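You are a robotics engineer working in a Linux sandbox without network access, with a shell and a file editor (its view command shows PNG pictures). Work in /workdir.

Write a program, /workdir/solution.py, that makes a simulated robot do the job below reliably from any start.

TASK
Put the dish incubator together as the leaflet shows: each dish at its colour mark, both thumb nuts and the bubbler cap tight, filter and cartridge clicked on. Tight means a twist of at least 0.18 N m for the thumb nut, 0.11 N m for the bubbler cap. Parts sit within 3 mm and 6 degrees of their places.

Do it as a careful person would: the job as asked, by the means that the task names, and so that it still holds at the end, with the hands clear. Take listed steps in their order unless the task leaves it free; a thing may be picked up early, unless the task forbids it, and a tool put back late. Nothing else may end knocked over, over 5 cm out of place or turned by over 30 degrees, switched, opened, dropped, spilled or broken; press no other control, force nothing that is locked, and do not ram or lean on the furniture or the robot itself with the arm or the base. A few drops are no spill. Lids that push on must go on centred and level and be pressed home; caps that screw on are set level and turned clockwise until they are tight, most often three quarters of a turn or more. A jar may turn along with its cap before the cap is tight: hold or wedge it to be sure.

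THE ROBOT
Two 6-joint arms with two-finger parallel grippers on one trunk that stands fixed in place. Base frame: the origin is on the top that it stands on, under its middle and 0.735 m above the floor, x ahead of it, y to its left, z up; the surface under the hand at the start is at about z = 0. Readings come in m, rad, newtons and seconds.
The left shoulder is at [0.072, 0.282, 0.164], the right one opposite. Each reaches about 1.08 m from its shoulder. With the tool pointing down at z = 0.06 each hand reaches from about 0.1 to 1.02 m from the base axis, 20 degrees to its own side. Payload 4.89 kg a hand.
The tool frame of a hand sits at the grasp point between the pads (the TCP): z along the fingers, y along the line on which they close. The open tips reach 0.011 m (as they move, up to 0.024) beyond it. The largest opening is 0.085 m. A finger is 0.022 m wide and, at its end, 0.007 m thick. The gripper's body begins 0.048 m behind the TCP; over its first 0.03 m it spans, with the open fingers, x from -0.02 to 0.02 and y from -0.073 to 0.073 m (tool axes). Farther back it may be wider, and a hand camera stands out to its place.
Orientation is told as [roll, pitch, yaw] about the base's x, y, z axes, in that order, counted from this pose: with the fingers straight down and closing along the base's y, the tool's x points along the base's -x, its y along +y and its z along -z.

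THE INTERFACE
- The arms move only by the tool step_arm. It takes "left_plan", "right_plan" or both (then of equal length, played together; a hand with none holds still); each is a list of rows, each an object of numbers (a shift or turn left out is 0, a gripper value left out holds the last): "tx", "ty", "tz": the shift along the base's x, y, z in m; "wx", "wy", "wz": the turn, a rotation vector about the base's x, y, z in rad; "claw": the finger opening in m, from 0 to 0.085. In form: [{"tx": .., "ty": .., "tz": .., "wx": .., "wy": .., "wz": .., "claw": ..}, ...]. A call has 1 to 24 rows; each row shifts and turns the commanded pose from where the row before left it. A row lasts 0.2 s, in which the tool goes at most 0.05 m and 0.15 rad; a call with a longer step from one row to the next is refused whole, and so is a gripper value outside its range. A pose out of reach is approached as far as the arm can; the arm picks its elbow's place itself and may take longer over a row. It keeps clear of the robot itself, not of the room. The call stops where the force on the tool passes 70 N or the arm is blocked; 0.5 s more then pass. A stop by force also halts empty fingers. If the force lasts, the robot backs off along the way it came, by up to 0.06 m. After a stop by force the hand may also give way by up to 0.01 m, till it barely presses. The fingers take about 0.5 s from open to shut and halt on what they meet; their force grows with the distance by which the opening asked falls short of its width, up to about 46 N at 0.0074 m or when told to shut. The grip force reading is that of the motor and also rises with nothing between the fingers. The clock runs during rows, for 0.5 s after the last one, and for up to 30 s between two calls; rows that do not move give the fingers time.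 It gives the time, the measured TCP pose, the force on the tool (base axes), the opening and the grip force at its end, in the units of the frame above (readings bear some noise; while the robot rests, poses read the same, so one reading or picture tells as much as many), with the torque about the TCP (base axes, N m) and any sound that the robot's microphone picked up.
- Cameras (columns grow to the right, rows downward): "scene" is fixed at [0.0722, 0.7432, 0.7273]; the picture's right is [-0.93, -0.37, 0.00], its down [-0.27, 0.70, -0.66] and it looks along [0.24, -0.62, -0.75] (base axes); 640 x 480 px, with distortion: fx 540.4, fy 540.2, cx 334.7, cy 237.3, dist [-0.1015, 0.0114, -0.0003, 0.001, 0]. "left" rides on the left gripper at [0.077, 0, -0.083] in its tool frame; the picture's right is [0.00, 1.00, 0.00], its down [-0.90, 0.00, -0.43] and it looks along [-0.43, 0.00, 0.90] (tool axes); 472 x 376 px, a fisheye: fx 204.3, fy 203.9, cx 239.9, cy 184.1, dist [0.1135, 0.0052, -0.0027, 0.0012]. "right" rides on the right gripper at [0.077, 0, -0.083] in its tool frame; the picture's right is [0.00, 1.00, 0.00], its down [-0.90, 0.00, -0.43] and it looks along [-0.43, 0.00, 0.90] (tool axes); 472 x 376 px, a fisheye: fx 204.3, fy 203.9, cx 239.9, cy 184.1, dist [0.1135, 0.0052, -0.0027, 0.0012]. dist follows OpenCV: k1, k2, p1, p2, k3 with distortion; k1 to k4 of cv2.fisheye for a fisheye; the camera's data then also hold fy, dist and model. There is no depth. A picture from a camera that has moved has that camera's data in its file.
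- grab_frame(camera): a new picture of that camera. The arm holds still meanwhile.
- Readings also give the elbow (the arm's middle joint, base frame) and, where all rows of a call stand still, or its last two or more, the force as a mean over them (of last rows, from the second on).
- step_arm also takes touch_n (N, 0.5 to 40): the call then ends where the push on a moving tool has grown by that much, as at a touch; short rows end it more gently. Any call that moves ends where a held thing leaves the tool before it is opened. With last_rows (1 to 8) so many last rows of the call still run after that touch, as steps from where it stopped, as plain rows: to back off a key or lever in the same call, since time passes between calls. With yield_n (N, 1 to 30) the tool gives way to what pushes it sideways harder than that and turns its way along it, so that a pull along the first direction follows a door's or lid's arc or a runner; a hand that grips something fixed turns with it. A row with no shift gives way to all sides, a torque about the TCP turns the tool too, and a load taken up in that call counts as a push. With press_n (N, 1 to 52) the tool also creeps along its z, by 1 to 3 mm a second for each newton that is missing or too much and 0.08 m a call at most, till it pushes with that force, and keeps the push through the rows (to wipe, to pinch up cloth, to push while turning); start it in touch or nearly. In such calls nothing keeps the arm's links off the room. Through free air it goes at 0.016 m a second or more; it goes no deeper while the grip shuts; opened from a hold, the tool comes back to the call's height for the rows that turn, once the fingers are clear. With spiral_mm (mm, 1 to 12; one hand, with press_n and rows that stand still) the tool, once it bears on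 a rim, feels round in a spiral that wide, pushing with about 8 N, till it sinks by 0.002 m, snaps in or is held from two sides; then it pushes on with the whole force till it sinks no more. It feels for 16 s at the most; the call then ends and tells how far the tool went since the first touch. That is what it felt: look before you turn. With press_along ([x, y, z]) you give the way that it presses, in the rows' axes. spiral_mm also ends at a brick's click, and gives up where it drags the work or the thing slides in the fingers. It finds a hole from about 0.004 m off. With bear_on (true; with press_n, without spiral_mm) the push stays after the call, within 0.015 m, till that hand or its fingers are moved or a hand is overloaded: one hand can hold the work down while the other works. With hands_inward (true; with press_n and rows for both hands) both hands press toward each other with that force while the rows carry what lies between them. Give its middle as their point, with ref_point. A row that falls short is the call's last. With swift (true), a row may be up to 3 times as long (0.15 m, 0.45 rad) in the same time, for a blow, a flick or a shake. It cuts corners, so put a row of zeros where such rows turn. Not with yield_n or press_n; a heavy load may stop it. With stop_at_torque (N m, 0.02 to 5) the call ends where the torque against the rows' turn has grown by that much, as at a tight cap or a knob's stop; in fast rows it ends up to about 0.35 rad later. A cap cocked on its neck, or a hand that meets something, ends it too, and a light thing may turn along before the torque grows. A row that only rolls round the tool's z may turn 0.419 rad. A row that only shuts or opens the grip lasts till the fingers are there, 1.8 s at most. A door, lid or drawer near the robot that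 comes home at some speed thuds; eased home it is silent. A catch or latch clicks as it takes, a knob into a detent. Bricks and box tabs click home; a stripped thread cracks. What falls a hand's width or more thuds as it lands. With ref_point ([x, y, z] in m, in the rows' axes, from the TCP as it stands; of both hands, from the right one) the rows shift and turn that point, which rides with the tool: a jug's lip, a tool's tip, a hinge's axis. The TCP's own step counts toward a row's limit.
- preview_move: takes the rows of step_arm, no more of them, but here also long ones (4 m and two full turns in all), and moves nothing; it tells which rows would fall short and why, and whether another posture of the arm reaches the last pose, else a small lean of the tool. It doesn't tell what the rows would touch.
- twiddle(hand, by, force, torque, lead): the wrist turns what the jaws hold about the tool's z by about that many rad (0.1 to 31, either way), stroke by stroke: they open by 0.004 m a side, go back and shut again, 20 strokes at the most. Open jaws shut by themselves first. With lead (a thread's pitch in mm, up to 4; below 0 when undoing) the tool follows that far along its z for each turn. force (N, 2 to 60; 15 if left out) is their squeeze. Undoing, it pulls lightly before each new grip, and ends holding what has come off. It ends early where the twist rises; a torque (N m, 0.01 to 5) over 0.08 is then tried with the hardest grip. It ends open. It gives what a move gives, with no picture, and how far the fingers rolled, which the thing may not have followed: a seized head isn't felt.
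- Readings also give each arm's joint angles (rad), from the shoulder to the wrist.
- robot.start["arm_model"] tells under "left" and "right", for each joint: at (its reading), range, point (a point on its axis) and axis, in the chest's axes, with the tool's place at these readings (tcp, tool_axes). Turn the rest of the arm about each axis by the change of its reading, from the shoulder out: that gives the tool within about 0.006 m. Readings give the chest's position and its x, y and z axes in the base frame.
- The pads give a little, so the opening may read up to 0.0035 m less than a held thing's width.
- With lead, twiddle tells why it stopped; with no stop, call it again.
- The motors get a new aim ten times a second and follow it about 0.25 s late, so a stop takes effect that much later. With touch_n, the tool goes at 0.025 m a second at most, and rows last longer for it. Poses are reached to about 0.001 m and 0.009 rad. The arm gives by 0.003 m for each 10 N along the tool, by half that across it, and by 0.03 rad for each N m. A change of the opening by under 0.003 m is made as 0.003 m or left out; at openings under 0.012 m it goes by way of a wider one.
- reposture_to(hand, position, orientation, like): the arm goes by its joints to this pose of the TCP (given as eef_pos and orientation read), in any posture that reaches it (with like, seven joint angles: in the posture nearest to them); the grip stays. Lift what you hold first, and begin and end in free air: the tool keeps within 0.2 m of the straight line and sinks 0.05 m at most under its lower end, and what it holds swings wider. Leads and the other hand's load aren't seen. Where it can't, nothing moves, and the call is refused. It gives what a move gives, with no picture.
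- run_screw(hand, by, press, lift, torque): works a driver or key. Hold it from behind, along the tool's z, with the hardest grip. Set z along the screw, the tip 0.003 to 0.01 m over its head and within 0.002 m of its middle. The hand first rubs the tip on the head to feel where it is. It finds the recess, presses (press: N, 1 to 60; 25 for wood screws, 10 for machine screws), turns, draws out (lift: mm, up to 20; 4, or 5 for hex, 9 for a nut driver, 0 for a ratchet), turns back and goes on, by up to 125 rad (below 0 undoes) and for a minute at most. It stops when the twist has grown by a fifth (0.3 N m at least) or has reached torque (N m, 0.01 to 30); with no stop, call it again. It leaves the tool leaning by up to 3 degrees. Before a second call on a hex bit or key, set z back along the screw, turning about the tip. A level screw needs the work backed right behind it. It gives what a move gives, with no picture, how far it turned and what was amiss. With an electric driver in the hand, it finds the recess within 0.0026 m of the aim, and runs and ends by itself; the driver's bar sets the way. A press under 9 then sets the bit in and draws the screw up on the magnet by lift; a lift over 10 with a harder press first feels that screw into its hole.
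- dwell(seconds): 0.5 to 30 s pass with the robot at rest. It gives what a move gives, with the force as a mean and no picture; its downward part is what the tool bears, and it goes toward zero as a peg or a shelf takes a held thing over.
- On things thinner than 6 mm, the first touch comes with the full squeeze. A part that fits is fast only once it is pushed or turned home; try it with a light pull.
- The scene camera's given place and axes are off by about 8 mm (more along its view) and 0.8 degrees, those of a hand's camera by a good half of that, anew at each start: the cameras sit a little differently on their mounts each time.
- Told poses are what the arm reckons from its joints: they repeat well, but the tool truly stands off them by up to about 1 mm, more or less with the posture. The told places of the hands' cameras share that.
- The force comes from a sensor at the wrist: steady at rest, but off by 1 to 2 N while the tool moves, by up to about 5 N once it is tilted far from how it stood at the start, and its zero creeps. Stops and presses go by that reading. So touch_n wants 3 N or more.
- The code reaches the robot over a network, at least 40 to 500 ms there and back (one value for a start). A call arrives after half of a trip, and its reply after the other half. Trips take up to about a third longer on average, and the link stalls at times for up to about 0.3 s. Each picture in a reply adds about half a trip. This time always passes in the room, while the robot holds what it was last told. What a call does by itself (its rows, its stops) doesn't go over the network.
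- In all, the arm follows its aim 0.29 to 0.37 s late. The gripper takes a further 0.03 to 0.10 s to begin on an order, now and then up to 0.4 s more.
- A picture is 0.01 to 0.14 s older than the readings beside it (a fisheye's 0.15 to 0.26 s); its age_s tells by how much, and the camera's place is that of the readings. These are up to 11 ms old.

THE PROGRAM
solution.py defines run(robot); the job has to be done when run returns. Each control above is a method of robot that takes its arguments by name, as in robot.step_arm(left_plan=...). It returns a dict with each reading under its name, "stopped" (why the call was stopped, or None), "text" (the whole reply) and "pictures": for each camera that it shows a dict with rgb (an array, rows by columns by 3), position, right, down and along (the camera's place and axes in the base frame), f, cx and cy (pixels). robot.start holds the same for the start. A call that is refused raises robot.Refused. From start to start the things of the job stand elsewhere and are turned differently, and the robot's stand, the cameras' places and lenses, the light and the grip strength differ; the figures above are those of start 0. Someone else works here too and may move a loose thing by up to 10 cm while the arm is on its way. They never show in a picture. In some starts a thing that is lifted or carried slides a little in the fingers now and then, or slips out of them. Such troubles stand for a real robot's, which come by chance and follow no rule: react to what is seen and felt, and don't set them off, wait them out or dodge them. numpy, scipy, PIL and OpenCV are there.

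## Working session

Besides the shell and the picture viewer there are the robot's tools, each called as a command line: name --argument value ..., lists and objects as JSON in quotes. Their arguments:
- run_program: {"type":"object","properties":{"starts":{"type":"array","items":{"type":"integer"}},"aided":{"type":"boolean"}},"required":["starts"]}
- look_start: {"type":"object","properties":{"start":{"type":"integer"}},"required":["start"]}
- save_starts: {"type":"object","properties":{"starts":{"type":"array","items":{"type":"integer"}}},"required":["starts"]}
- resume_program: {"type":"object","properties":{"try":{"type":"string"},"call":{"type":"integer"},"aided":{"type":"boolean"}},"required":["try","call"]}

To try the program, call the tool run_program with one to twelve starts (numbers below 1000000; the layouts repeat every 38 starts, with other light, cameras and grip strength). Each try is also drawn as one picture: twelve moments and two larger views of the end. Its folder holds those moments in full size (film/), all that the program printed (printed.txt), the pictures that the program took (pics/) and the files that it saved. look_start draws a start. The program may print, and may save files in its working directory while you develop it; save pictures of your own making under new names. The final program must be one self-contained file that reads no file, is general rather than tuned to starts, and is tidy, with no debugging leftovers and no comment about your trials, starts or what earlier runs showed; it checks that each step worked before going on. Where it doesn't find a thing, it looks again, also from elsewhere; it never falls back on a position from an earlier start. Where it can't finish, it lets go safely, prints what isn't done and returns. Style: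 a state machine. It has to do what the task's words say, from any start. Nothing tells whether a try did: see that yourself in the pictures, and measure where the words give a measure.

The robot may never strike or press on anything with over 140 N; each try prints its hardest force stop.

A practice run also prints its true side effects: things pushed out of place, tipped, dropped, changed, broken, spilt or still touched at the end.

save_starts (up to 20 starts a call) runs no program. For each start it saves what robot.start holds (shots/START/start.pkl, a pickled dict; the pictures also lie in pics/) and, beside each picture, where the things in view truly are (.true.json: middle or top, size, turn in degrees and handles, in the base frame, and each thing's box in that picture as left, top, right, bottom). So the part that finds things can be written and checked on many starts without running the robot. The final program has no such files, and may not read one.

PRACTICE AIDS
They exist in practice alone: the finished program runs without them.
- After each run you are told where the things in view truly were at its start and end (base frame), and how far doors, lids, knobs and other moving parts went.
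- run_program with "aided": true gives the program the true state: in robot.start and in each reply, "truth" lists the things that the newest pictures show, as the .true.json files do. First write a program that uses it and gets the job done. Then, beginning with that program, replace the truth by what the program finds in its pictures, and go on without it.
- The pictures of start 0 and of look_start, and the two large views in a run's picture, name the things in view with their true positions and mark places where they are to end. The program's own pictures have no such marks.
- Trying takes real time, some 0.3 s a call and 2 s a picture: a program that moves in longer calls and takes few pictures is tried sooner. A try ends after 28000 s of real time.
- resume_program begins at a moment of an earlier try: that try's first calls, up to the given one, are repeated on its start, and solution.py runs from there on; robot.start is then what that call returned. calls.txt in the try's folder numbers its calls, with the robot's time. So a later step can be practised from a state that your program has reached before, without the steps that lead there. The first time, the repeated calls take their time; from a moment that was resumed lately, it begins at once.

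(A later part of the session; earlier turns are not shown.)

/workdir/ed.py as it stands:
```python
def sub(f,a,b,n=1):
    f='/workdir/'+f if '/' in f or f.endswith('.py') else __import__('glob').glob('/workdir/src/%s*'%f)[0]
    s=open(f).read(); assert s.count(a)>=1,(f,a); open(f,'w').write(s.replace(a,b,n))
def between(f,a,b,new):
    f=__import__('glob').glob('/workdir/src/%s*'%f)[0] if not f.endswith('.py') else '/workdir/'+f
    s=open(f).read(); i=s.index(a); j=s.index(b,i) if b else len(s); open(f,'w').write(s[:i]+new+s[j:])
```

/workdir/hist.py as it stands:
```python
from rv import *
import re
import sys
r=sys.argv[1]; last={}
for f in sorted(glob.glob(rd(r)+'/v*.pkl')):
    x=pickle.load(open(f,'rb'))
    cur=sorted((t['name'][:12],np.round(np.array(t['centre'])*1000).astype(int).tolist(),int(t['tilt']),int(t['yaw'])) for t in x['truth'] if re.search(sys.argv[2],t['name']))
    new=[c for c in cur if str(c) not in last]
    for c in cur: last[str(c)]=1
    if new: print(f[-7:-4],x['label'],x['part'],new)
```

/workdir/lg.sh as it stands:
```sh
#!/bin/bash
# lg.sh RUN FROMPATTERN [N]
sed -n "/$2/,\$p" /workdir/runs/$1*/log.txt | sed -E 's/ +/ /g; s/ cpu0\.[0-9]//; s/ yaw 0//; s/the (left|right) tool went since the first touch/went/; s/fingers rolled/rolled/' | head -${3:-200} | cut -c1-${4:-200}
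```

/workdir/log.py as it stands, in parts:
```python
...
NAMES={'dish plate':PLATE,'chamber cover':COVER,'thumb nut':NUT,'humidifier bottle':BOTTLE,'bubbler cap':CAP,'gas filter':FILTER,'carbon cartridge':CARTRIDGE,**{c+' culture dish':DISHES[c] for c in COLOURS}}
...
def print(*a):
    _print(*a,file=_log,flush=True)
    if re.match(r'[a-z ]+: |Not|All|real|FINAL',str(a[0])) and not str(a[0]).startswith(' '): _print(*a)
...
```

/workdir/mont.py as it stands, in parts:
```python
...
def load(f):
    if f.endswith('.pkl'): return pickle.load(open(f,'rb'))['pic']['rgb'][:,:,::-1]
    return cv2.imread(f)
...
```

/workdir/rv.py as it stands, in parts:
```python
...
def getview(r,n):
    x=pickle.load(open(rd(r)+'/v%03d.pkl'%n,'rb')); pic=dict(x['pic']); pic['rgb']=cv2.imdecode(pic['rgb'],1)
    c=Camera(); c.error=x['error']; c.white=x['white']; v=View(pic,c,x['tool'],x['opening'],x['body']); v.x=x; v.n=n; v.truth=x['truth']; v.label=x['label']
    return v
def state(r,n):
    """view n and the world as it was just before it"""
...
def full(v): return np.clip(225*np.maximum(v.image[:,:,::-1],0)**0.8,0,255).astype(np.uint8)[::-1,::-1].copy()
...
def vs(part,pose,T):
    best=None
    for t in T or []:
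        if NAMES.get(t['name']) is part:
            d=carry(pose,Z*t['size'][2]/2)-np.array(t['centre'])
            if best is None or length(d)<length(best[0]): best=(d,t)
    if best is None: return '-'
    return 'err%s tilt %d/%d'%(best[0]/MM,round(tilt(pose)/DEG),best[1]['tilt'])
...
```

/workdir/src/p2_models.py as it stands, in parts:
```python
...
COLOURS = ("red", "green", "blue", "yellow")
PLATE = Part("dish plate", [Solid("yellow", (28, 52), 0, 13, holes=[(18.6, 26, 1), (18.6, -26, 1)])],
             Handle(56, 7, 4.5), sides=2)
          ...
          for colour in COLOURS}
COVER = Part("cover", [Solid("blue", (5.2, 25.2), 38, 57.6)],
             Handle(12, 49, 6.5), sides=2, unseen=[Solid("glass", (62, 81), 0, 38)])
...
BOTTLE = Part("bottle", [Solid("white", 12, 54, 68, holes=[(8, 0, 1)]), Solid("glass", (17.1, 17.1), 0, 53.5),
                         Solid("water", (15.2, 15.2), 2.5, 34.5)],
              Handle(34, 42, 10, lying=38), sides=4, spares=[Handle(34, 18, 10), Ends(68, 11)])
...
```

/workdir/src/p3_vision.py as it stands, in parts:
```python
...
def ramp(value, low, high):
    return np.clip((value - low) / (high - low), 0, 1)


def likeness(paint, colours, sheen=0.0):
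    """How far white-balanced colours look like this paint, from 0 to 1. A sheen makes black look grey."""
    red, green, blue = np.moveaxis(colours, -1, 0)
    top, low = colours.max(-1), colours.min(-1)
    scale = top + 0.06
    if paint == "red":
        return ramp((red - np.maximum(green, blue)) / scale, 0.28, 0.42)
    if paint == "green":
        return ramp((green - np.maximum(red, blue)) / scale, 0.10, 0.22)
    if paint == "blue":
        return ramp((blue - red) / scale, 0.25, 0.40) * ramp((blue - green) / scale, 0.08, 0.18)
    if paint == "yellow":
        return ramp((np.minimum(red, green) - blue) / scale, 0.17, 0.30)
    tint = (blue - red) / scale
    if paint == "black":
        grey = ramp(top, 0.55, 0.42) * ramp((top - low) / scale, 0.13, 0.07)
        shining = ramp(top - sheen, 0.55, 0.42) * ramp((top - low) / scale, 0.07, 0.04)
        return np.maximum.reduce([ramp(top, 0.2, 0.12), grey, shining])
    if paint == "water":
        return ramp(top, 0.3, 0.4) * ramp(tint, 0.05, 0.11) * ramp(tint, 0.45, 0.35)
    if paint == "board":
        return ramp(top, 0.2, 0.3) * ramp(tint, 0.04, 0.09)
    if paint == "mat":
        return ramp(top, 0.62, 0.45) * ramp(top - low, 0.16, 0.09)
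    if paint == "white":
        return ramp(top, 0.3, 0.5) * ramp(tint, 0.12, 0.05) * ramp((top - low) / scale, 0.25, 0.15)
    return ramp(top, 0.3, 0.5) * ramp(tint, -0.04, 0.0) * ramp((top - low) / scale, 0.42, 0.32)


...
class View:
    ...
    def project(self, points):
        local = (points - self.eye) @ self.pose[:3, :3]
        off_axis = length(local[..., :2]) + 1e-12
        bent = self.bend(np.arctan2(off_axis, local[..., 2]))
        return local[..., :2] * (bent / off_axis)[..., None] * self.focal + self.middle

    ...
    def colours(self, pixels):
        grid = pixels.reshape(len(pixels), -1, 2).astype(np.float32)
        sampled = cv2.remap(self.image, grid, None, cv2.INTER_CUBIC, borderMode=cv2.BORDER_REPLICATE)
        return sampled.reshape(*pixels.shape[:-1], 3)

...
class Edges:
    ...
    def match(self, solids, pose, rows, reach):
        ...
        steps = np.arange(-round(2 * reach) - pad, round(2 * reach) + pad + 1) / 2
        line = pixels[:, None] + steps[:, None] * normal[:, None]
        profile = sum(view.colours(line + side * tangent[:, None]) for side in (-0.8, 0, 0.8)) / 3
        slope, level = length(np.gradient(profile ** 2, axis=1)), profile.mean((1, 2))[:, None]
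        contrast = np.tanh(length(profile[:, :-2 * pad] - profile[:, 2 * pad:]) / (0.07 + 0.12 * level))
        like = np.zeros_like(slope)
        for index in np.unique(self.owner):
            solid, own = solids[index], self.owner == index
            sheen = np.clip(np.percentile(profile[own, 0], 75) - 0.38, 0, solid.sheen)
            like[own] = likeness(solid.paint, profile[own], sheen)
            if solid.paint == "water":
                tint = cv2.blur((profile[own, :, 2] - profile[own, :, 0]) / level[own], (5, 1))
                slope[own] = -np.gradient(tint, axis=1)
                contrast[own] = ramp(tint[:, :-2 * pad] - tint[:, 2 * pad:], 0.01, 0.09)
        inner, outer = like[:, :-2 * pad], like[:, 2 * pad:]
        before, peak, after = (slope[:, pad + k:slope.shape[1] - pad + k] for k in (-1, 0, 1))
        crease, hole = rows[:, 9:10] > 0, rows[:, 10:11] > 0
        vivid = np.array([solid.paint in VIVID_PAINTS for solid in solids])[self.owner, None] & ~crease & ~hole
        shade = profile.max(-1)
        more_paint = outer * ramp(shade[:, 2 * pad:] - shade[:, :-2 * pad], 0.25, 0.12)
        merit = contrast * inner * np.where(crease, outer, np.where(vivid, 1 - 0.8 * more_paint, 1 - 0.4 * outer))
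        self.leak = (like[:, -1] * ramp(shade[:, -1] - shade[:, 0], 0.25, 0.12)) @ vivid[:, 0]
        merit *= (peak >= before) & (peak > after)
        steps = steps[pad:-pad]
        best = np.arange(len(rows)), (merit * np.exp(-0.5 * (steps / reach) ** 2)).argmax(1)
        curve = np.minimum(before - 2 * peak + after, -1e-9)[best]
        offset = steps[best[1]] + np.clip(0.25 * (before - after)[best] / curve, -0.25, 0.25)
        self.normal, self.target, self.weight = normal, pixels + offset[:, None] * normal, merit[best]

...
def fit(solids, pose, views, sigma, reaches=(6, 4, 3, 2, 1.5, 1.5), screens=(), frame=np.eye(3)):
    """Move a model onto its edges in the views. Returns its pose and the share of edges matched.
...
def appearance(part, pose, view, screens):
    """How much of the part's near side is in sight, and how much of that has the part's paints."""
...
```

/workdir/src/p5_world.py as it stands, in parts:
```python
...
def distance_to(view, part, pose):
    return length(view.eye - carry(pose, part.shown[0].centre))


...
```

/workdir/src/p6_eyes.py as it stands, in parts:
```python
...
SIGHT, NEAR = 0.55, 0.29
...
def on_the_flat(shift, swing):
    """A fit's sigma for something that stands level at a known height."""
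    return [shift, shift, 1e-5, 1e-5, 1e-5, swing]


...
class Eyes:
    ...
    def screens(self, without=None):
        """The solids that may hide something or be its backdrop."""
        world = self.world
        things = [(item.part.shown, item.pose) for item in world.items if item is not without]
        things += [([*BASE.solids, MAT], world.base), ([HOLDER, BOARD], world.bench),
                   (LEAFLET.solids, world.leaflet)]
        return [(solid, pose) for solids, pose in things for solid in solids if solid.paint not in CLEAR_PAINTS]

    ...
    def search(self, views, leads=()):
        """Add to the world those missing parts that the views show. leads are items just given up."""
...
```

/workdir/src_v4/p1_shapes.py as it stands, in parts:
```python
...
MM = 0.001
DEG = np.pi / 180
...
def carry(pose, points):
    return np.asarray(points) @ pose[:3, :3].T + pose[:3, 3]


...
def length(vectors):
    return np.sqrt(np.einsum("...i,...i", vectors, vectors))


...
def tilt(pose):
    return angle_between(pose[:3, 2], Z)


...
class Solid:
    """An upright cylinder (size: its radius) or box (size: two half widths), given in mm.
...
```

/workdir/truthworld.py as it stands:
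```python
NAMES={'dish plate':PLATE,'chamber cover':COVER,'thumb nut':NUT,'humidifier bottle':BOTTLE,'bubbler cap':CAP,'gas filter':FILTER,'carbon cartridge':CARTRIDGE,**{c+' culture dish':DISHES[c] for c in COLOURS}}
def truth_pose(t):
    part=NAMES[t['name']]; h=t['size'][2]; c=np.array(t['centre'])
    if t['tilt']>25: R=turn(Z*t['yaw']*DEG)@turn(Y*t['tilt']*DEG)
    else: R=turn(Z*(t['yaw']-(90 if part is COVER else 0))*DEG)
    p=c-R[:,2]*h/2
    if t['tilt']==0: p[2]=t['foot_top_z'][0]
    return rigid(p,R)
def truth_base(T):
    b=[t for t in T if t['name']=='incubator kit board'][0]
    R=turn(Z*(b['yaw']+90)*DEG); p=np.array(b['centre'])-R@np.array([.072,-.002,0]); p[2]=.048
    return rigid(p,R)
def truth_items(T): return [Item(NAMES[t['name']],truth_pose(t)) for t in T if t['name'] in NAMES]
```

```bash
cd /workdir; ./lg.sh 029_start116 survey 90 220
```

```text
survey None c29 v0 t47 r134 cpu16.5 missing [] {'blue': (69, 93), 'red': (69, 7), 'green': (-69, 93), 'yellow': (-69, 7)} cam [array([-3.7, -1.5, -1. ]), array([ 1.6, -1.9, -2.1])]
inspect dish plate c33 v10 t71 r164 
plan dish plate c34 v11 t71 r165 left lean 15/15 gap 7.6/7.7 aside False
approach dish plate c37 v11 t78 r175 err[-0.4 -0.7 -0.5] tilt 0/0 yaw -1
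dish plate: it cannot be made out from above
recover dish plate c38 v12 t80 r178 
inspect dish plate c42 v12 t86 r191 cpu4.2 
plan dish plate c43 v13 t86 r198 left lean 0/0 gap 8.0/8.1 aside False
approach dish plate c46 v13 t95 r205 err[-0.5 -0.8 -0.5] tilt 0/0 yaw -0
grip dish plate c49 v14 t102 r220 w 55.9
deliver dish plate c51 v14 t105 r230 hold err[-0.7 -0.3 0.3] tilt 0/0 base[0.2 0. ]
 feel True [ 0.1 -0.2 0.4] F [ 0.4 0.3 -1.4]
seat dish plate c56 v15 t116 r249 
 settle dish plate m 0.21 d[ 0.3 -0.5 -0. ] a0.2 err[ 0.1 -0.7 -0.5] tilt 0/0 yaw -0 base[ 0.3 -0.1]
check dish plate c57 v15 t116 r250 
inspect dish plate c61 v16 t122 r257 
plan dish plate c63 v17 t127 r264 right lean 0/0 gap 8.0/8.1 aside False
approach dish plate c67 v17 t136 r279 err[ 0.3 -0.3 -0.5] tilt 0/0 yaw -1
dish plate: it lies otherwise than it seemed
recover dish plate c68 v18 t138 r282 
inspect dish plate c73 v18 t151 r302 
plan dish plate c74 v19 t151 r304 left lean 15/15 gap 7.6/7.7 aside False
approach dish plate c77 v19 t160 r316 err[ 0.3 -0.4 -0.5] tilt 0/0 yaw -1
dish plate: it cannot be made out from above
recover dish plate c78 v20 t162 r319 
seek dish plate c85 v20 t171 r334 
inspect dish plate c88 v22 t174 r339 
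plan dish plate c89 v23 t174 r340 left lean 15/15 gap 7.6/7.7 aside False
approach dish plate c92 v23 t180 r350 err[ 0.3 -0.5 -0.5] tilt 0/0 yaw -0
grip dish plate c95 v24 t187 r361 w 55.9
deliver dish plate c97 v24 t191 r375 hold err[ 1.8 -0.5 0.3] tilt 0/0 yaw 1 base[-0.2 -0.4]
 feel True [ 0.2 -0.3 3.5] F [ 0.9 0.6 -2. ]
seat dish plate c102 v25 t203 r397 
 settle dish plate m 0.23 d[ 0.3 -0.5 -0. ] a0.1 err[ 0.4 0.2 -0.5] tilt 0/0 yaw -0 base[-0.1 -0. ]
check dish plate c103 v25 t203 r398 
inspect blue dish c108 v26 t213 r414 cpu2.2 
plan blue dish c109 v27 t213 r417 right lean 0/0 gap 9.8/5.8 aside False
approach blue dish c112 v27 t221 r424 err[-0.5 -0.2 -0. ] tilt 0/0
grip blue dish c115 v28 t228 r435 w 36.7
 settle dish plate m 0.55 d[ 0. 0.4 -0. ] a0.5 err[ 0.4 -0.3 -0.5] tilt 0/0 yaw -0 base[ 0.2 -0.2]
deliver blue dish c117 v28 t233 r448 hold err[-0.1 -0.7 0.5] tilt 0/0 base[ 0.2 -0.2]
 feel True [ 0.6 -0.6 -0.4] F [0.2 0.5 1. ]
seat blue dish c122 v29 t244 r479 
 settle blue dish m 0.75 d[ 0.9 0.3 -0. ] a0.0 err[ 0.1 -0.8 -0. ] tilt 0/0 base[-0.2 -0.3]
check blue dish c123 v29 t244 r480 
inspect red dish c127 v30 t250 r492 cpu2.0 
plan red dish c128 v31 t250 r498 right lean 0/0 gap 9.8/5.8 aside False
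approach red dish c131 v31 t257 r507 err[-1. -0.7 -0. ] tilt 0/0
grip red dish c134 v32 t264 r522 w 36.4
 settle dish plate m 0.56 d[ 0.1 0.1 -0. ] a0.5 err[ 0.4 -0.3 -0.5] tilt 0/0 base[-0.2 -0.8]
deliver red dish c136 v32 t267 r532 hold err[-0.1 0.1 0.3] tilt 0/0 base[-0.2 -0.8]
 feel True [ 0.2 -0.3 -0.5] F [ 0. -0.1 1.2]
seat red dish c141 v33 t279 r562 
 settle red dish m 0.78 d[-0.5 -1.3 -0. ] a0.0 err[-0.8 -0.6 -0. ] tilt 0/0 base[ 0.1 -0.5]
check red dish c142 v33 t279 r563 
inspect green dish c146 v34 t284 r573 
plan green dish c147 v35 t284 r576 right lean 0/0 gap 9.8/5.8 aside False
approach green dish c150 v35 t289 r584 err[-0.7 -0.6 -0. ] tilt 0/0
grip green dish c153 v36 t296 r598 w 36.4
 settle dish plate m 0.35 d[ 0.4 0.5 -0. ] a0.1 err[ 0.2 -0.1 -0.5] tilt 0/0 yaw -0 base[-0.2 -0.2]
deliver green dish c155 v36 t300 r611 hold err[ 0.7 -0.1 -0. ] tilt 0/0 base[-0.2 -0.2]
 feel True [-0.1 0.5 -0.2] F [ 0.2 -0.1 1.2]
seat green dish c160 v37 t312 r642 
 settle green dish m 0.75 d[-1. -0.6 -0. ] a0.0 err[-1.2 -0.9 -0. ] tilt 0/0 base[-0.2 -0.2]
check green dish c161 v37 t312 r643 
inspect yellow dish c165 v38 t317 r654 
plan yellow dish c166 v39 t317 r657 right lean 0/0 gap 9.8/5.8 aside False
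approach yellow dish c169 v39 t323 r665 err[-0.8 -0.1 -0. ] tilt 0/0
grip yellow dish c172 v40 t330 r678 w 36.7
 settle dish plate m 0.40 d[-0.1 0.3 0. ] a0.3 err[ 0.1 0.5 -0.5] tilt 0/0 yaw -0 base[-0.4 -0.2]
deliver yellow dish c174 v40 t334 r692 hold err[ 0.1 -0.2 -0.4] tilt 0/0 base[-0.4 -0.2]
 feel True [ 0.3 -0.1 -0. ] F [ 0.2 -0.4 1.1]
seat yellow dish c179 v41 t346 r719 
 settle yellow dish m 0.92 d[-0.3 -0.4 -0. ] a0.0 err[-0.9 0. -0. ] tilt 0/0 base[-0.3 -0.1]
check yellow dish c180 v41 t346 r721 
inspect cover c186 v42 t358 r739 
plan cover c187 v43 t358 r740 left lean 0/0 gap 5.4/5.4 aside False
 settle dish plate m 0.32 d[ 0.3 -0.2 -0. ] a0.6 err[ 0.3 -0.5 -0.5] tilt 0/0 yaw -0 base[ 0.3 -0. ]
 settle dish plate m 0.46 d[-0.1 -0.3 -0. ] a0.0 err[ 0.7 0.2 -0.5] tilt 0/0 yaw -0 base[ 0.3 -0. ]
 settle blue dish m 0.21 d[-0.1 0.1 -0. ] a0.0 err[ 0. -0.3 -0. ] tilt 0/0 base[ 0.3 -0. ]
 settle red dish m 0.57 d[0.1 0.1 0. ] a0.0 err[-0.5 0.1 -0. ] tilt 0/0 base[ 0.3 -0. ]
 settle green dish m 0.75 d[ 0.3 0.2 -0. ] a0.0 err[-0.7 -0.5 -0. ] tilt 0/0 base[ 0.3 -0. ]
 settle yellow dish m 0.95 d[ 0. -0. -0.] a0.0 err[-0.4 -0. -0. ] tilt 0/0 base[ 0.3 -0. ]
review cover c190 v43 t363 r744 
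inspect cover c193 v44 t367 r749 
plan cover c194 v45 t367 r749 left lean 0/0 gap 5.4/5.4 aside False
approach cover c197 v45 t373 r756 err[ 0. -0.5 -0. ] tilt 0/0 yaw -0
cover: it is no longer where it was seen
recover cover c197 v46 t373 r757 
seek cover c204 v46 t384 r769 
```

```bash
cd /workdir; cat src/p1_shapes.py | sed -n 1,110p; cat dev.py
```

```text
"""Put the dish incubator together, in the leaflet's order.

Every part is a small model of boxes and cylinders. The same models are fitted to the
hand cameras' pictures and are used to plan grasps and paths that touch nothing else.
Poses are 4 x 4 matrices in the robot's base frame; lengths are in metres.
"""
import collections
import contextlib
import copy
import functools
import itertools
from dataclasses import dataclass

import cv2
import numpy as np
from scipy.optimize import linprog
from scipy.spatial.transform import Rotation

MM = 0.001
DEG = np.pi / 180
X, Y, Z = np.eye(3)


# ---------------------------------------------------------------- poses

def turn(vector):
    return Rotation.from_rotvec(vector).as_matrix()


def rotvec(matrix):
    return Rotation.from_matrix(matrix).as_rotvec()


def rigid(position=(0, 0, 0), rotation=np.eye(3)):
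    pose = np.eye(4)
    pose[:3, :3], pose[:3, 3] = rotation, position
    return pose


def inverse(pose):
    return rigid(-pose[:3, 3] @ pose[:3, :3], pose[:3, :3].T)


def carry(pose, points):
    return np.asarray(points) @ pose[:3, :3].T + pose[:3, 3]


def shifted(pose, shift):
    return rigid(pose[:3, 3] + shift, pose[:3, :3])


def midway(first, second):
    return rigid((first + second)[:3, 3] / 2, second[:3, :3])


def length(vectors):
    return np.sqrt(np.einsum("...i,...i", vectors, vectors))


def unit(vectors):
    return vectors / (length(vectors)[..., None] + 1e-12)


def wrap(angle, period=2 * np.pi):
    return (angle + period / 2) % period - period / 2


def angle_between(a, b):
    return np.arccos(np.clip(a @ b, -1, 1))


def shortest_turn(a, b):
    """The rotation vector that takes unit vector a to unit vector b."""
    return unit(np.cross(a, b)) * angle_between(a, b)


def level_across(axis):
    """A rotation whose z is this axis and whose x is level."""
    across = unit(np.cross(Z, axis))
    return np.array([across, np.cross(axis, across), axis]).T


def heading(pose):
    return np.arctan2(pose[1, 0], pose[0, 0])


def tilt(pose):
    return angle_between(pose[:3, 2], Z)


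def circle(count):
    angles = (np.arange(count) + 0.5) * 2 * np.pi / count
    return np.c_[np.cos(angles), np.sin(angles), np.zeros(count)]


def spread(half, spacing):
    """Evenly spaced points inside -half..half."""
    count = max(1, round(2 * half / spacing))
    return ((np.arange(count) + 0.5) / count * 2 - 1) * half


# ---------------------------------------------------------------- shapes

class Solid:
    """An upright cylinder (size: its radius) or box (size: two half widths), given in mm.

    holes lists round openings in its end faces as (radius, y, +1 top or -1 bottom).
    sheen is how much lighter it may look where it mirrors a lamp.
    """

import pickle,glob,json,os,time
for _f in sorted(glob.glob('/workdir/src/p*.py')): exec(compile(open(_f).read(),_f,'exec'))
from viz import overlay,sheet
class FakeLink:
    def __init__(s,start):
        s.robot=s; s.start=start; s.reading=dict(start)
def fake(n=0): return FakeLink(pickle.load(open(f'/workdir/shots/{n}/start.pkl','rb')))
```

```bash
cd /workdir; RAW=1 python3 rv.py 029_start116 11 15 19 44 45 47
```

```text
(no output)
```

View /workdir/view/a.png

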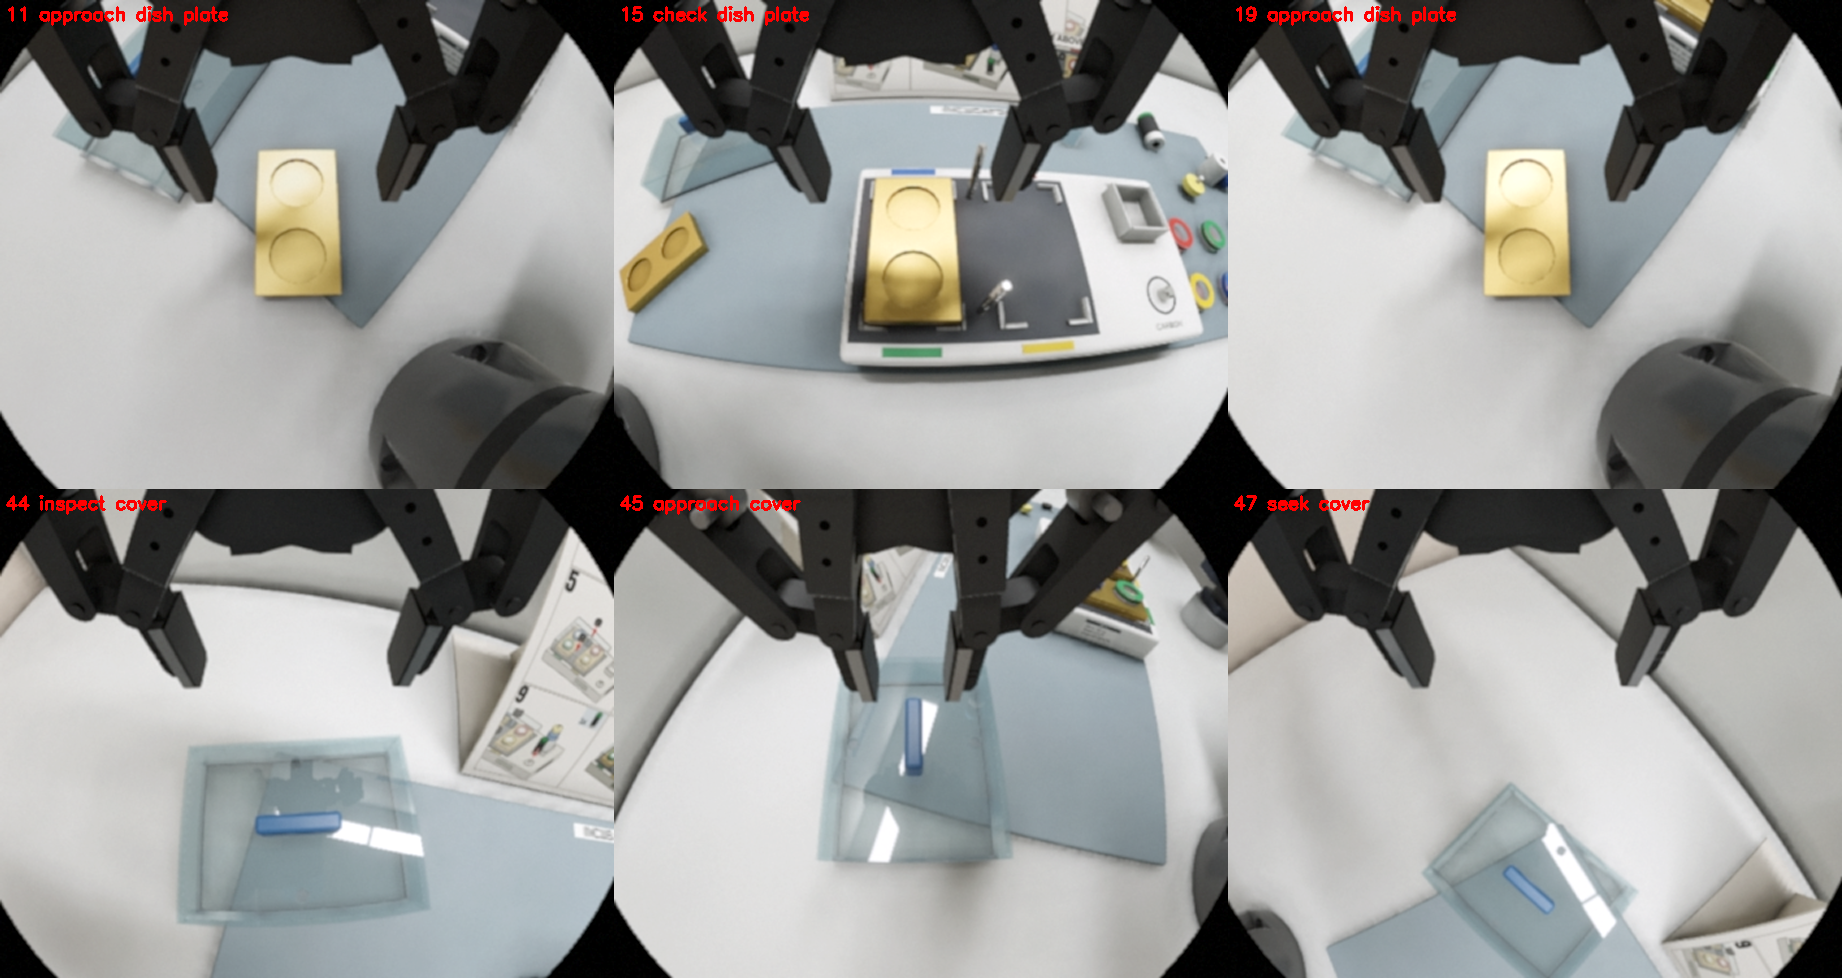

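```bash
cd /workdir; cat > t41.py <<'E'
from rv import *
import sys
np.set_printoptions(precision=2,suppress=True,linewidth=200)
r=sys.argv[1]; pn=sys.argv[2]
for n in map(int,sys.argv[3:]):
    v,w,e=state(r,n)
    for it in w.items:
        if pn in it.part.name and distance_to(v,it.part,it.pose)<.3:
            part=it.part; sc=e.screens(it)
            pose,q=fit(part.shown,it.pose,[v],on_the_flat(5*MM,10*DEG),(4,3,2,1.5),sc)
            print(n,part.name,'q %.2f'%q,'seen,painted',np.array(appearance(part,pose,v,sc)),vs(part,pose,v.truth),'white',v.camera.white)
            s=part.shown[0]
            pts=s.centre+np.outer(np.linspace(-.9,.9,7),(0,s.half[1],0))+s.half*(.0,0,1)
            print('   ',*v.colours(v.project(carry(pose,pts))))
E
python3 t41.py 029_start116 plate 11 15 19; python3 t41.py 029_start116 cover 44 45 47; cat t39.py
```

```text
11 dish plate q 0.37 seen,painted [1.   0.61] err[-0.04 -0.38 -0.5 ] tilt 0/0 white [207. 205. 198.]
    [1.09 1.06 0.94] [1.09 1.07 0.97] [1.08 1.01 0.83] [0.94 0.83 0.5 ] [0.88 0.77 0.43] [0.95 0.84 0.51] [0.88 0.76 0.43]
15 dish plate q 0.29 seen,painted [1.   0.56] err[ 0.08 -0.7  -0.5 ] tilt 0/0 white [207. 205. 198.]
    [1.11 1.02 0.7 ] [1.16 1.07 0.79] [1.18 1.11 0.87] [1.19 1.12 0.9 ] [1.16 1.07 0.81] [0.78 0.66 0.3 ] [0.46 0.34 0.13]
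19 dish plate q 0.37 seen,painted [1.   0.63] err[ 0.05 -0.32 -0.5 ] tilt 0/0 white [207. 205. 198.]
    [1.22 1.19 1.06] [1.22 1.19 1.07] [1.19 1.12 0.89] [1.05 0.93 0.56] [0.97 0.85 0.47] [1.05 0.94 0.57] [0.97 0.84 0.47]
44 cover q 0.71 seen,painted [1.   0.82] err[ 0.02 -0.58 -0.  ] tilt 0/0 white [207. 205. 198.]
    [0.61 0.73 0.88] [0.57 0.68 0.82] [0.52 0.64 0.79] [0.45 0.59 0.75] [0.4  0.55 0.73] [0.33 0.51 0.7 ] [0.29 0.46 0.67]
45 cover q 0.51 seen,painted [1.   0.38] err[ 0.11 -0.51 -0.  ] tilt 0/0 white [207. 205. 198.]
    [0.47 0.59 0.72] [0.58 0.66 0.78] [0.57 0.65 0.76] [0.54 0.62 0.72] [0.51 0.59 0.7 ] [0.47 0.55 0.67] [0.37 0.48 0.62]
# search regression for given parts: t39.py 'nut|cartridge' RUNGLOB [stride]
from rv import *
import sys,re,collections
from multiprocessing import Pool
pat=sys.argv[1]; parts=[p for n,p in NAMES.items() if re.search(pat,n)]
def one(f):
    r,n=f.split('/')[1],int(f[-7:-4]); v,w,e=state(r,n)
    if w.bench is None or not e.marks or v.label in('deliver','survey'): return []
    T=[t for t in v.truth if NAMES.get(t['name']) in parts and t['centre'][2]<.06 and length(v.eye-t['centre'])<.4 and v.sees(np.array([t['centre']]))[0]]
    if not T: return []
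    w.items=[i for i in w.items if i.seated or i.part not in parts]; old=list(w.items); m=w.missing; w.missing=lambda:[p for p in m() if p in parts]
    e.search([v]); out=[]; new=[i for i in w.items if i not in old]; used=set()
    for i in new:
        c=[(length(carry(i.pose,Z*t['size'][2]/2)-t['centre']),k,t) for k,t in enumerate(v.truth) if NAMES.get(t['name']) is i.part]
        d,k,t=min(c,key=lambda a:a[0]) if c else (1,0,None)
        kind='false' if d>.02 else 'good' if d<.005+.02*max(0,length(v.eye-t['centre'])-.2) and abs(tilt(i.pose)/DEG-t['tilt'])<20 else 'off'
        if d<.02: used.add(id(t))
        out.append((i.part.name,kind,r,n,v.label,vs(i.part,i.pose,v.truth)))
    out+=[(NAMES[t['name']].name,'missed',r,n,v.label,'%.2f'%length(v.eye-t['centre'])) for t in T if id(t) not in used]
    return out
if __name__=='__main__':
    F=sorted(glob.glob('runs/%s*/v*.pkl'%sys.argv[2]))[::int(sys.argv[3])]
    R=sum(Pool(2).map(one,F,1),[]); print(sorted(collections.Counter(r[:2] for r in R).items())); pickle.dump(R,open('/tmp/t39.pkl','wb'))
    if len(sys.argv)>4:
        for r in R:
            if re.search(sys.argv[4],r[1]): print(*r)
```

```bash
cd /workdir; ls runs | cut -c1-3 | uniq -c | tr '\n' ' '; cat > t42.py <<'E'
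# merit of well-placed items in near views: t42.py RUNGLOB 'labels' ['parts']
from rv import *
import sys,re,collections
from multiprocessing import Pool
def one(f):
    r,n=f.split('/')[1],int(f[-7:-4])
    x=pickle.load(open(f,'rb'))
    if not re.search(sys.argv[2],x['label']) or 'items' not in x or (len(sys.argv)>3 and not re.search(sys.argv[3],x['part'] or '')): return []
    try: v,w,e=state(r,n)
    except Exception as ex: return []
    out=[]
    for it in w.items:
        part=it.part
        if part.name!=x['part'] or distance_to(v,part,it.pose)>NEAR or it.seated!=(x['label']=='check'): continue
        sc=e.screens(it)
        pose,q=fit(part.shown,it.pose,[v],on_the_flat(5*MM,10*DEG),(4,3,2,1.5),sc)
        c=[(length(carry(pose,Z*t['size'][2]/2)-t['centre']),abs(tilt(pose)/DEG-t['tilt'])) for t in v.truth if NAMES.get(t['name']) is part]
        if not c or min(c)[0]>.003 or min(c)[1]>8: continue
        seen,p=appearance(part,pose,v,sc)
        if seen<.85: continue
        out.append((part.name,q/(.75 if part is BOTTLE else 1)*ramp(p,.2,.7),q,p,r,n,x['label']))
    return out
if __name__=='__main__':
    F=sorted(glob.glob('runs/%s*/v*.pkl'%sys.argv[1]))
    R=sum(Pool(2).map(one,F,8),[])
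    for name in sorted({r[0] for r in R}):
        rs=sorted([r for r in R if r[0]==name],key=lambda r:r[1]); m=np.array([r[1] for r in rs])
        print(name,len(rs),'pct1/5/25/50',' '.join('%.2f'%x for x in np.percentile(m,[1,5,25,50])),'|',' '.join('%s:%d(%.2f q%.2f p%.2f)'%(r[4].replace('_start','_'),r[5],*r[1:4]) for r in rs[:5]))
E
time python3 t42.py '02[1-9]' 'inspect|approach'
```

```text
      1 002       1 004       1 005       1 006       1 007       1 008       1 009       1 010       1 011       1 012       1 013       1 014       1 015       1 016       3 017      12 018       1 019       1 020       2 021       4 022       1 023       2 024      12 025      12 026      12 027      12 028      12 029 blue dish 85 pct1/5/25/50 0.70 0.72 0.76 0.80 | 029_116:27(0.66 q0.66 p0.73) 027_111:19(0.71 q0.71 p0.90) 028_81:19(0.72 q0.72 p0.95) 029_127:19(0.72 q0.72 p0.95) 024_3:18(0.72 q0.72 p0.97)
bottle 66 pct1/5/25/50 0.25 0.35 0.56 0.65 | 027_87:52(0.22 q0.16 p0.96) 027_87:66(0.26 q0.20 p0.97) 027_87:46(0.31 q0.24 p0.96) 027_87:93(0.35 q0.26 p0.98) 027_87:190(0.36 q0.27 p0.97)
bubbler cap 80 pct1/5/25/50 0.52 0.56 0.66 0.71 | 028_77:57(0.51 q0.51 p0.96) 027_103:46(0.52 q0.52 p0.92) 028_90:56(0.56 q0.56 p0.89) 029_108:57(0.56 q0.56 p0.92) 029_133:53(0.56 q0.56 p0.84)
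cartridge 61 pct1/5/25/50 0.37 0.49 0.57 0.70 | 027_88:53(0.37 q0.37 p0.91) 027_88:51(0.37 q0.37 p0.90) 029_133:63(0.44 q0.44 p0.82) 027_77:57(0.49 q0.49 p0.85) 028_81:68(0.50 q0.50 p0.80)
cover 98 pct1/5/25/50 0.19 0.29 0.70 0.75 | 029_116:45(0.18 q0.51 p0.38) 029_116:76(0.19 q0.52 p0.39) 029_116:51(0.20 q0.53 p0.39) 029_116:57(0.23 q0.54 p0.42) 029_116:65(0.28 q0.58 p0.44)
dish plate 218 pct1/5/25/50 0.32 0.50 0.60 0.65 | 029_116:18(0.28 q0.36 p0.59) 029_116:11(0.31 q0.37 p0.61) 029_116:19(0.32 q0.37 p0.63) 029_116:23(0.33 q0.38 p0.63) 029_116:12(0.39 q0.45 p0.63)
gas filter 53 pct1/5/25/50 0.59 0.62 0.72 0.76 | 027_87:200(0.58 q0.58 p0.93) 027_88:48(0.60 q0.60 p0.96) 028_77:62(0.62 q0.62 p0.92) 027_77:54(0.62 q0.62 p0.92) 028_104:59(0.62 q0.62 p0.95)
green dish 66 pct1/5/25/50 0.72 0.73 0.78 0.81 | 027_88:24(0.72 q0.72 p0.92) 028_81:27(0.72 q0.72 p0.92) 022_6:28(0.72 q0.72 p0.81) 028_111:27(0.73 q0.73 p0.81) 027_81:25(0.73 q0.73 p0.86)
red dish 65 pct1/5/25/50 0.71 0.76 0.82 0.86 | 028_81:23(0.69 q0.69 p0.72) 027_81:22(0.73 q0.73 p0.86) 029_116:31(0.74 q0.74 p0.71) 027_90:22(0.76 q0.76 p0.89) 028_87:23(0.78 q0.78 p0.83)
thumb nut 169 pct1/5/25/50 0.05 0.42 0.65 0.77 | 027_87:36(-0.24 q-0.24 p0.97) 022_6:40(-0.24 q-0.24 p1.00) 028_81:40(0.18 q0.24 p0.58) 022_4:40(0.35 q0.35 p0.93) 027_111:36(0.36 q0.36 p0.90)
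yellow dish 72 pct1/5/25/50 0.69 0.76 0.86 0.90 | 028_108:39(0.65 q0.65 p1.00) 028_81:31(0.71 q0.71 p0.87) 028_104:31(0.75 q0.75 p0.87) 021_0:32(0.75 q0.75 p0.96) 028_108:42(0.76 q0.76 p1.00)
real	0m46.340s
user	1m0.734s
sys	0m4.508s
```

```bash
cd /workdir; cp -r src src_v5; cat > /tmp/e.py <<'E'
import sys; sys.path.insert(0,'/workdir')
from ed import *
between('p3','def likeness','    if paint == "black"','''def likeness(paint, colours, sheen=0.0):
    """How far white-balanced colours look like this paint, from 0 to 1. A sheen makes a paint look paler."""
    red, green, blue = np.moveaxis(colours, -1, 0)
    top, low = colours.max(-1), colours.min(-1)
    scale = top + 0.06
    depth = scale - sheen * low
    if paint == "red":
        return ramp((red - np.maximum(green, blue)) / depth, 0.28, 0.42)
    if paint == "green":
        return ramp((green - np.maximum(red, blue)) / depth, 0.10, 0.22)
    if paint == "blue":
        return ramp((blue - red) / depth, 0.25, 0.40) * ramp((blue - green) / depth, 0.08, 0.18)
    if paint == "yellow":
        return ramp((np.minimum(red, green) - blue) / depth, 0.17, 0.30)
    tint = (blue - red) / scale
''')
sub('p3','sheen = np.clip(np.percentile(profile[own, 0], 75) - 0.38, 0, solid.sheen)','sheen = solid.sheen * ramp(np.percentile(profile[own, 0].min(-1), 75), 0.37, 0.63)')
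sub('p2','holes=[(18.6, 26, 1), (18.6, -26, 1)])],','holes=[(18.6, 26, 1), (18.6, -26, 1)], sheen=0.72)],')
sub('p2','Solid("blue", (5.2, 25.2), 38, 57.6)','Solid("blue", (5.2, 25.2), 38, 57.6, sheen=0.5)')
E
cat ed.py; python3 /tmp/e.py; grep -n -A18 'def likeness' src/p3_vision.py | tail -6; python3 t42.py '02[1-9]' 'inspect|approach' 'plate|cover|nut'; RAW=1 python3 - <<'E'
from rv import *
ims=[full(getview(r,n)) for r,n in [('027_start87',36),('022_start6',40),('028_start81',40),('022_start4',40),('027_start111',36),('029_start116',27)]]
cv2.imwrite('view/a.png',np.vstack([np.hstack(ims[:3]),np.hstack(ims[3:])]))
E
```

```text
def sub(f,a,b,n=1):
    f='/workdir/'+f if '/' in f or f.endswith('.py') else __import__('glob').glob('/workdir/src/%s*'%f)[0]
    s=open(f).read(); assert s.count(a)>=1,(f,a); open(f,'w').write(s.replace(a,b,n))
def between(f,a,b,new):
    f=__import__('glob').glob('/workdir/src/%s*'%f)[0] if not f.endswith('.py') else '/workdir/'+f
    s=open(f).read(); i=s.index(a); j=s.index(b,i) if b else len(s); open(f,'w').write(s[:i]+new+s[j:])
27-        return ramp((np.minimum(red, green) - blue) / depth, 0.17, 0.30)
28-    tint = (blue - red) / scale
29-    if paint == "black":
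30-        grey = ramp(top, 0.55, 0.42) * ramp((top - low) / scale, 0.13, 0.07)
31-        shining = ramp(top - sheen, 0.55, 0.42) * ramp((top - low) / scale, 0.07, 0.04)
32-        return np.maximum.reduce([ramp(top, 0.2, 0.12), grey, shining])
cover 98 pct1/5/25/50 0.56 0.63 0.71 0.77 | 021_0:40(0.53 q0.53 p0.98) 029_116:64(0.56 q0.56 p1.00) 028_90:40(0.57 q0.57 p0.96) 029_133:34(0.59 q0.59 p1.00) 027_111:31(0.62 q0.62 p1.00)
dish plate 218 pct1/5/25/50 0.52 0.55 0.61 0.65 | 029_116:18(0.49 q0.49 p0.85) 029_127:15(0.51 q0.51 p1.00) 028_90:11(0.52 q0.52 p1.00) 029_124:15(0.52 q0.52 p1.00) 029_120:28(0.52 q0.52 p1.00)
thumb nut 169 pct1/5/25/50 0.05 0.42 0.65 0.77 | 027_87:36(-0.24 q-0.24 p0.97) 022_6:40(-0.24 q-0.24 p1.00) 028_81:40(0.19 q0.24 p0.58) 022_4:40(0.35 q0.35 p0.93) 027_111:36(0.36 q0.36 p0.90)
```

View /workdir/view/a.png

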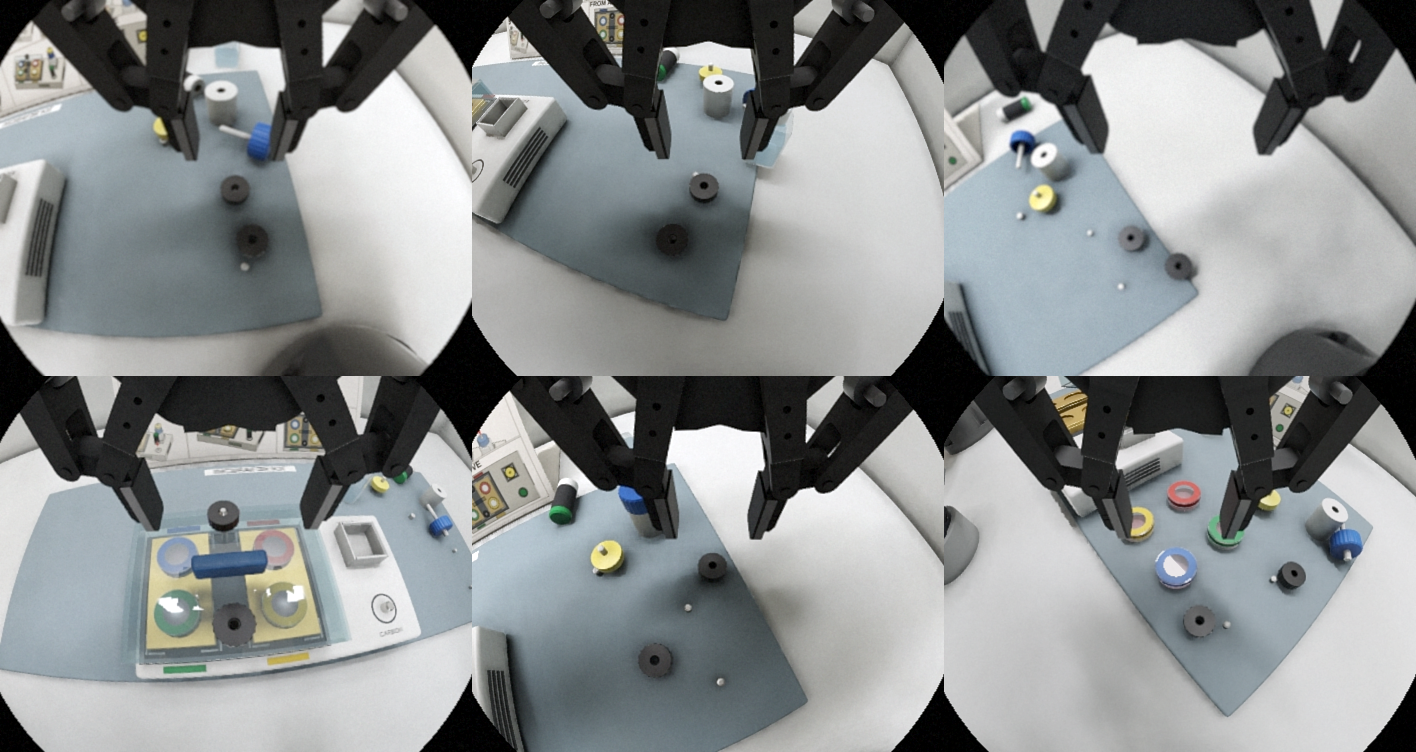

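```bash
cd /workdir; (time python3 t39.py 'nut|cartridge|plate|cover' '02[2789]' 23) 2>&1 | grep -v '^$\|user\|sys'; cat > /tmp/e.py <<'E'
import sys; sys.path.insert(0,'/workdir')
from ed import *
sub('p3','shade = profile.max(-1)','shade = np.log(np.abs(profile).max(-1) + 0.06)')
sub('p3','shade[:, :-2 * pad], 0.25, 0.12)','shade[:, :-2 * pad], 0.45, 0.25)')
sub('p3','shade[:, 0], 0.25, 0.12)','shade[:, 0], 0.45, 0.25)')
E
python3 /tmp/e.py;  python3 t42.py '02[1-9]' 'inspect|approach' 'nut|cart'; python3 t39.py 'nut|cartridge|plate|cover' '02[2789]' 23 false
```

```text
[(('cartridge', 'good'), 33), (('cartridge', 'missed'), 5), (('cover', 'good'), 6), (('cover', 'missed'), 6), (('dish plate', 'good'), 12), (('dish plate', 'missed'), 62), (('thumb nut', 'false'), 6), (('thumb nut', 'good'), 38), (('thumb nut', 'missed'), 3), (('thumb nut', 'off'), 1)]
real	1m10.404s
cartridge 61 pct1/5/25/50 0.43 0.50 0.60 0.72 | 027_88:53(0.42 q0.42 p0.91) 027_88:51(0.45 q0.45 p0.90) 029_133:63(0.47 q0.47 p0.83) 028_81:68(0.50 q0.50 p0.80) 027_81:53(0.51 q0.51 p0.80)
thumb nut 169 pct1/5/25/50 0.33 0.51 0.70 0.79 | 028_81:40(0.19 q0.24 p0.58) 027_87:36(0.31 q0.31 p0.97) 022_4:40(0.35 q0.35 p0.93) 022_0:40(0.37 q0.37 p0.91) 022_6:48(0.37 q0.37 p0.99)
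[(('cartridge', 'good'), 35), (('cartridge', 'missed'), 4), (('cover', 'good'), 6), (('cover', 'missed'), 6), (('dish plate', 'good'), 12), (('dish plate', 'missed'), 62), (('thumb nut', 'false'), 7), (('thumb nut', 'good'), 39), (('thumb nut', 'missed'), 2), (('thumb nut', 'off'), 1)]
thumb nut false 022_start0 23 check err[152.3 497.1  -0. ] tilt 0/0
thumb nut false 022_start4 105 seek err[-219.1  -46.   -86.5] tilt 90/0
thumb nut false 022_start6 65 seek err[  92.5 -362.8  -72.5] tilt 90/0
thumb nut false 022_start6 111 seek err[ -30.3 -163.7  -78.5] tilt 90/0
thumb nut false 022_start6 134 seek err[ 172.7 -274.2  -72.5] tilt 90/0
thumb nut false 027_start76 27 check err[200.7 116.5  -0. ] tilt 0/0
thumb nut false 028_start106 32 seek err[107.8  73.5   5.5] tilt 90/0
```

```bash
cd /workdir; ./lg.sh 029_start124 'check *bottle' 40 180; python3 hist.py 029_start124 cap | tail -12
```

```text
check bottle c279 v51 t910 r1876 
inspect bubbler cap c283 v52 t916 r1883 
bubbler cap: it is no longer where it was seen
recover bubbler cap c283 v53 t916 r1883 
seek bubbler cap c286 v53 t921 r1888 
inspect bubbler cap c289 v54 t924 r1892 
bubbler cap: it is no longer where it was seen
recover bubbler cap c289 v55 t924 r1892 
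seek bubbler cap c292 v55 t928 r1899 
inspect bubbler cap c295 v56 t932 r1904 cpu1.0 
plan bubbler cap c296 v57 t932 r1907 right lean 5/0 gap 10.1/10.2 aside False
approach bubbler cap c299 v57 t938 r1913 err[6.2 5.4 4.4] tilt 5/145
bubbler cap: it is no longer where it was seen
recover bubbler cap c299 v58 t938 r1913 
seek bubbler cap c306 v58 t948 r1926 
inspect bubbler cap c309 v60 t951 r1930 cpu1.1 
plan bubbler cap c310 v61 t951 r1933 right lean 16/30 gap 10.0/10.0 aside False
approach bubbler cap c313 v61 t958 r1939 cpu1.2 err[12.5 3.7 -4.7] tilt 46/145
bubbler cap: it cannot be made out from above
recover bubbler cap c314 v62 t961 r1943 
seek bubbler cap c318 v62 t968 r1951 
inspect bubbler cap c321 v63 t972 r1957 
plan bubbler cap c322 v64 t972 r1959 right lean 10/0 gap 10.1/10.2 aside False
approach bubbler cap c325 v64 t980 r1967 err[9.2 5.2 4. ] tilt 10/145
bubbler cap: it is no longer where it was seen
recover bubbler cap c325 v65 t980 r1967 
seek bubbler cap c329 v65 t987 r1976 
inspect bubbler cap c332 v66 t990 r1982 cpu1.0 
plan bubbler cap c333 v67 t990 r1984 right lean 6/0 gap 10.1/10.2 aside False
approach bubbler cap c336 v67 t997 r1990 err[ 7.8 -0.6 4.3] tilt 6/145
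bubbler cap: it is no longer where it was seen
recover bubbler cap c336 v68 t997 r1990 
seek bubbler cap c341 v68 t1007 r2000 
inspect bubbler cap c344 v69 t1010 r2003 
plan bubbler cap c345 v70 t1010 r2004 right lean 0/0 gap 10.2/10.2 aside False
approach bubbler cap c348 v70 t1019 r2011 err[8.8 2.8 7.5] tilt 0/145
bubbler cap: it is no longer where it was seen
give_up bubbler cap c348 v71 t1019 r2011 
Not done: bubbler cap, gas filter, cartridge
finish bubbler cap c349 v71 t1025 r2019 
000 survey None [('bubbler cap', [499, -382, 25], 90, -37)]
012 deliver dish plate [('bubbler cap', [515, -427, 27], 145, 160)]
```

```bash
cd /workdir; ./lg.sh 029_start122 'click *gas' 40 240
```

```text
click gas filter c336 v60 t1099 r2245 
 . step_arm ['stopped in row 2 (right hand): the force on the tool passed its limit at 94 N (the readings are from after the stop)'] z 154.6
inspect cartridge c339 v60 t1104 r2252 
cartridge: the right hand did not get where it was sent: stopped in row 2 (right hand): the force on the tool passed its limit at 94 N (the readings are from after the stop); the commanded pose is now the measured one
recover cartridge c339 v60 t1104 r2252 
 . step_arm ['stopped in row 2 (right hand): the force on the tool passed its limit at 92 N (the readings are from after the stop)'] z 154.6
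inspect cartridge c342 v60 t1108 r2256 
cartridge: the right hand did not get where it was sent: stopped in row 2 (right hand): the force on the tool passed its limit at 92 N (the readings are from after the stop); the commanded pose is now the measured one
recover cartridge c342 v60 t1108 r2256 
inspect cartridge c347 v60 t1113 r2269 cpu1.0 
plan cartridge c356 v61 t1113 r2297 cpu12.3 right lean 0/0 gap 9.6/10.0 aside True
approach cartridge c358 v61 t1134 r2305 err[ 0.4 -1.2 -0.2] tilt 90/90
cartridge: the right hand did not get where it was sent: out of reach
recover cartridge c359 v61 t1136 r2307 
cartridge: the right hand did not get where it was sent: out of reach
recover cartridge c359 v61 t1136 r2307 
inspect cartridge c363 v61 t1140 r2313 
plan cartridge c372 v62 t1140 r2339 cpu11.8 right lean 0/0 gap 9.6/10.0 aside True
approach cartridge c375 v62 t1157 r2347 err[ 0.4 -0.6 -0.2] tilt 90/90
grip cartridge c378 v63 t1164 r2356 w 57.6
put_aside cartridge c384 v63 t1182 r2398 
inspect cartridge c390 v63 t1194 r2413 cpu1.2 
plan cartridge c391 v64 t1194 r2415 right lean 45/45 gap 4.1/10.1 aside False
approach cartridge c395 v64 t1204 r2424 err[ 0.3 0. -0.2] tilt 90/90
grip cartridge c398 v65 t1211 r2433 w 26.0
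deliver cartridge c400 v65 t1216 r2443 hold err[ 0.1 -0.6 0.2] tilt 0/0 base[ 0.9 -0. ]
 feel True [-0.8 -0.1 2.2] F [-2. -0.6 -3.2]
seat cartridge c405 v66 t1227 r2467 
 settle cartridge m 0.53 d[-0.9 2.1 0. ] a0.0 err[ 0.8 0.7 -2. ] tilt 0/2 base[ 0.8 -0.8]
check cartridge c407 v66 t1230 r2471 
 . step_arm ['heard: snap'] z 102.6
click cartridge c415 v67 t1245 r2497 
All done.
finish cartridge c416 v67 t1249 r2503 
real 2503 s, calls 416, pictures 67
```

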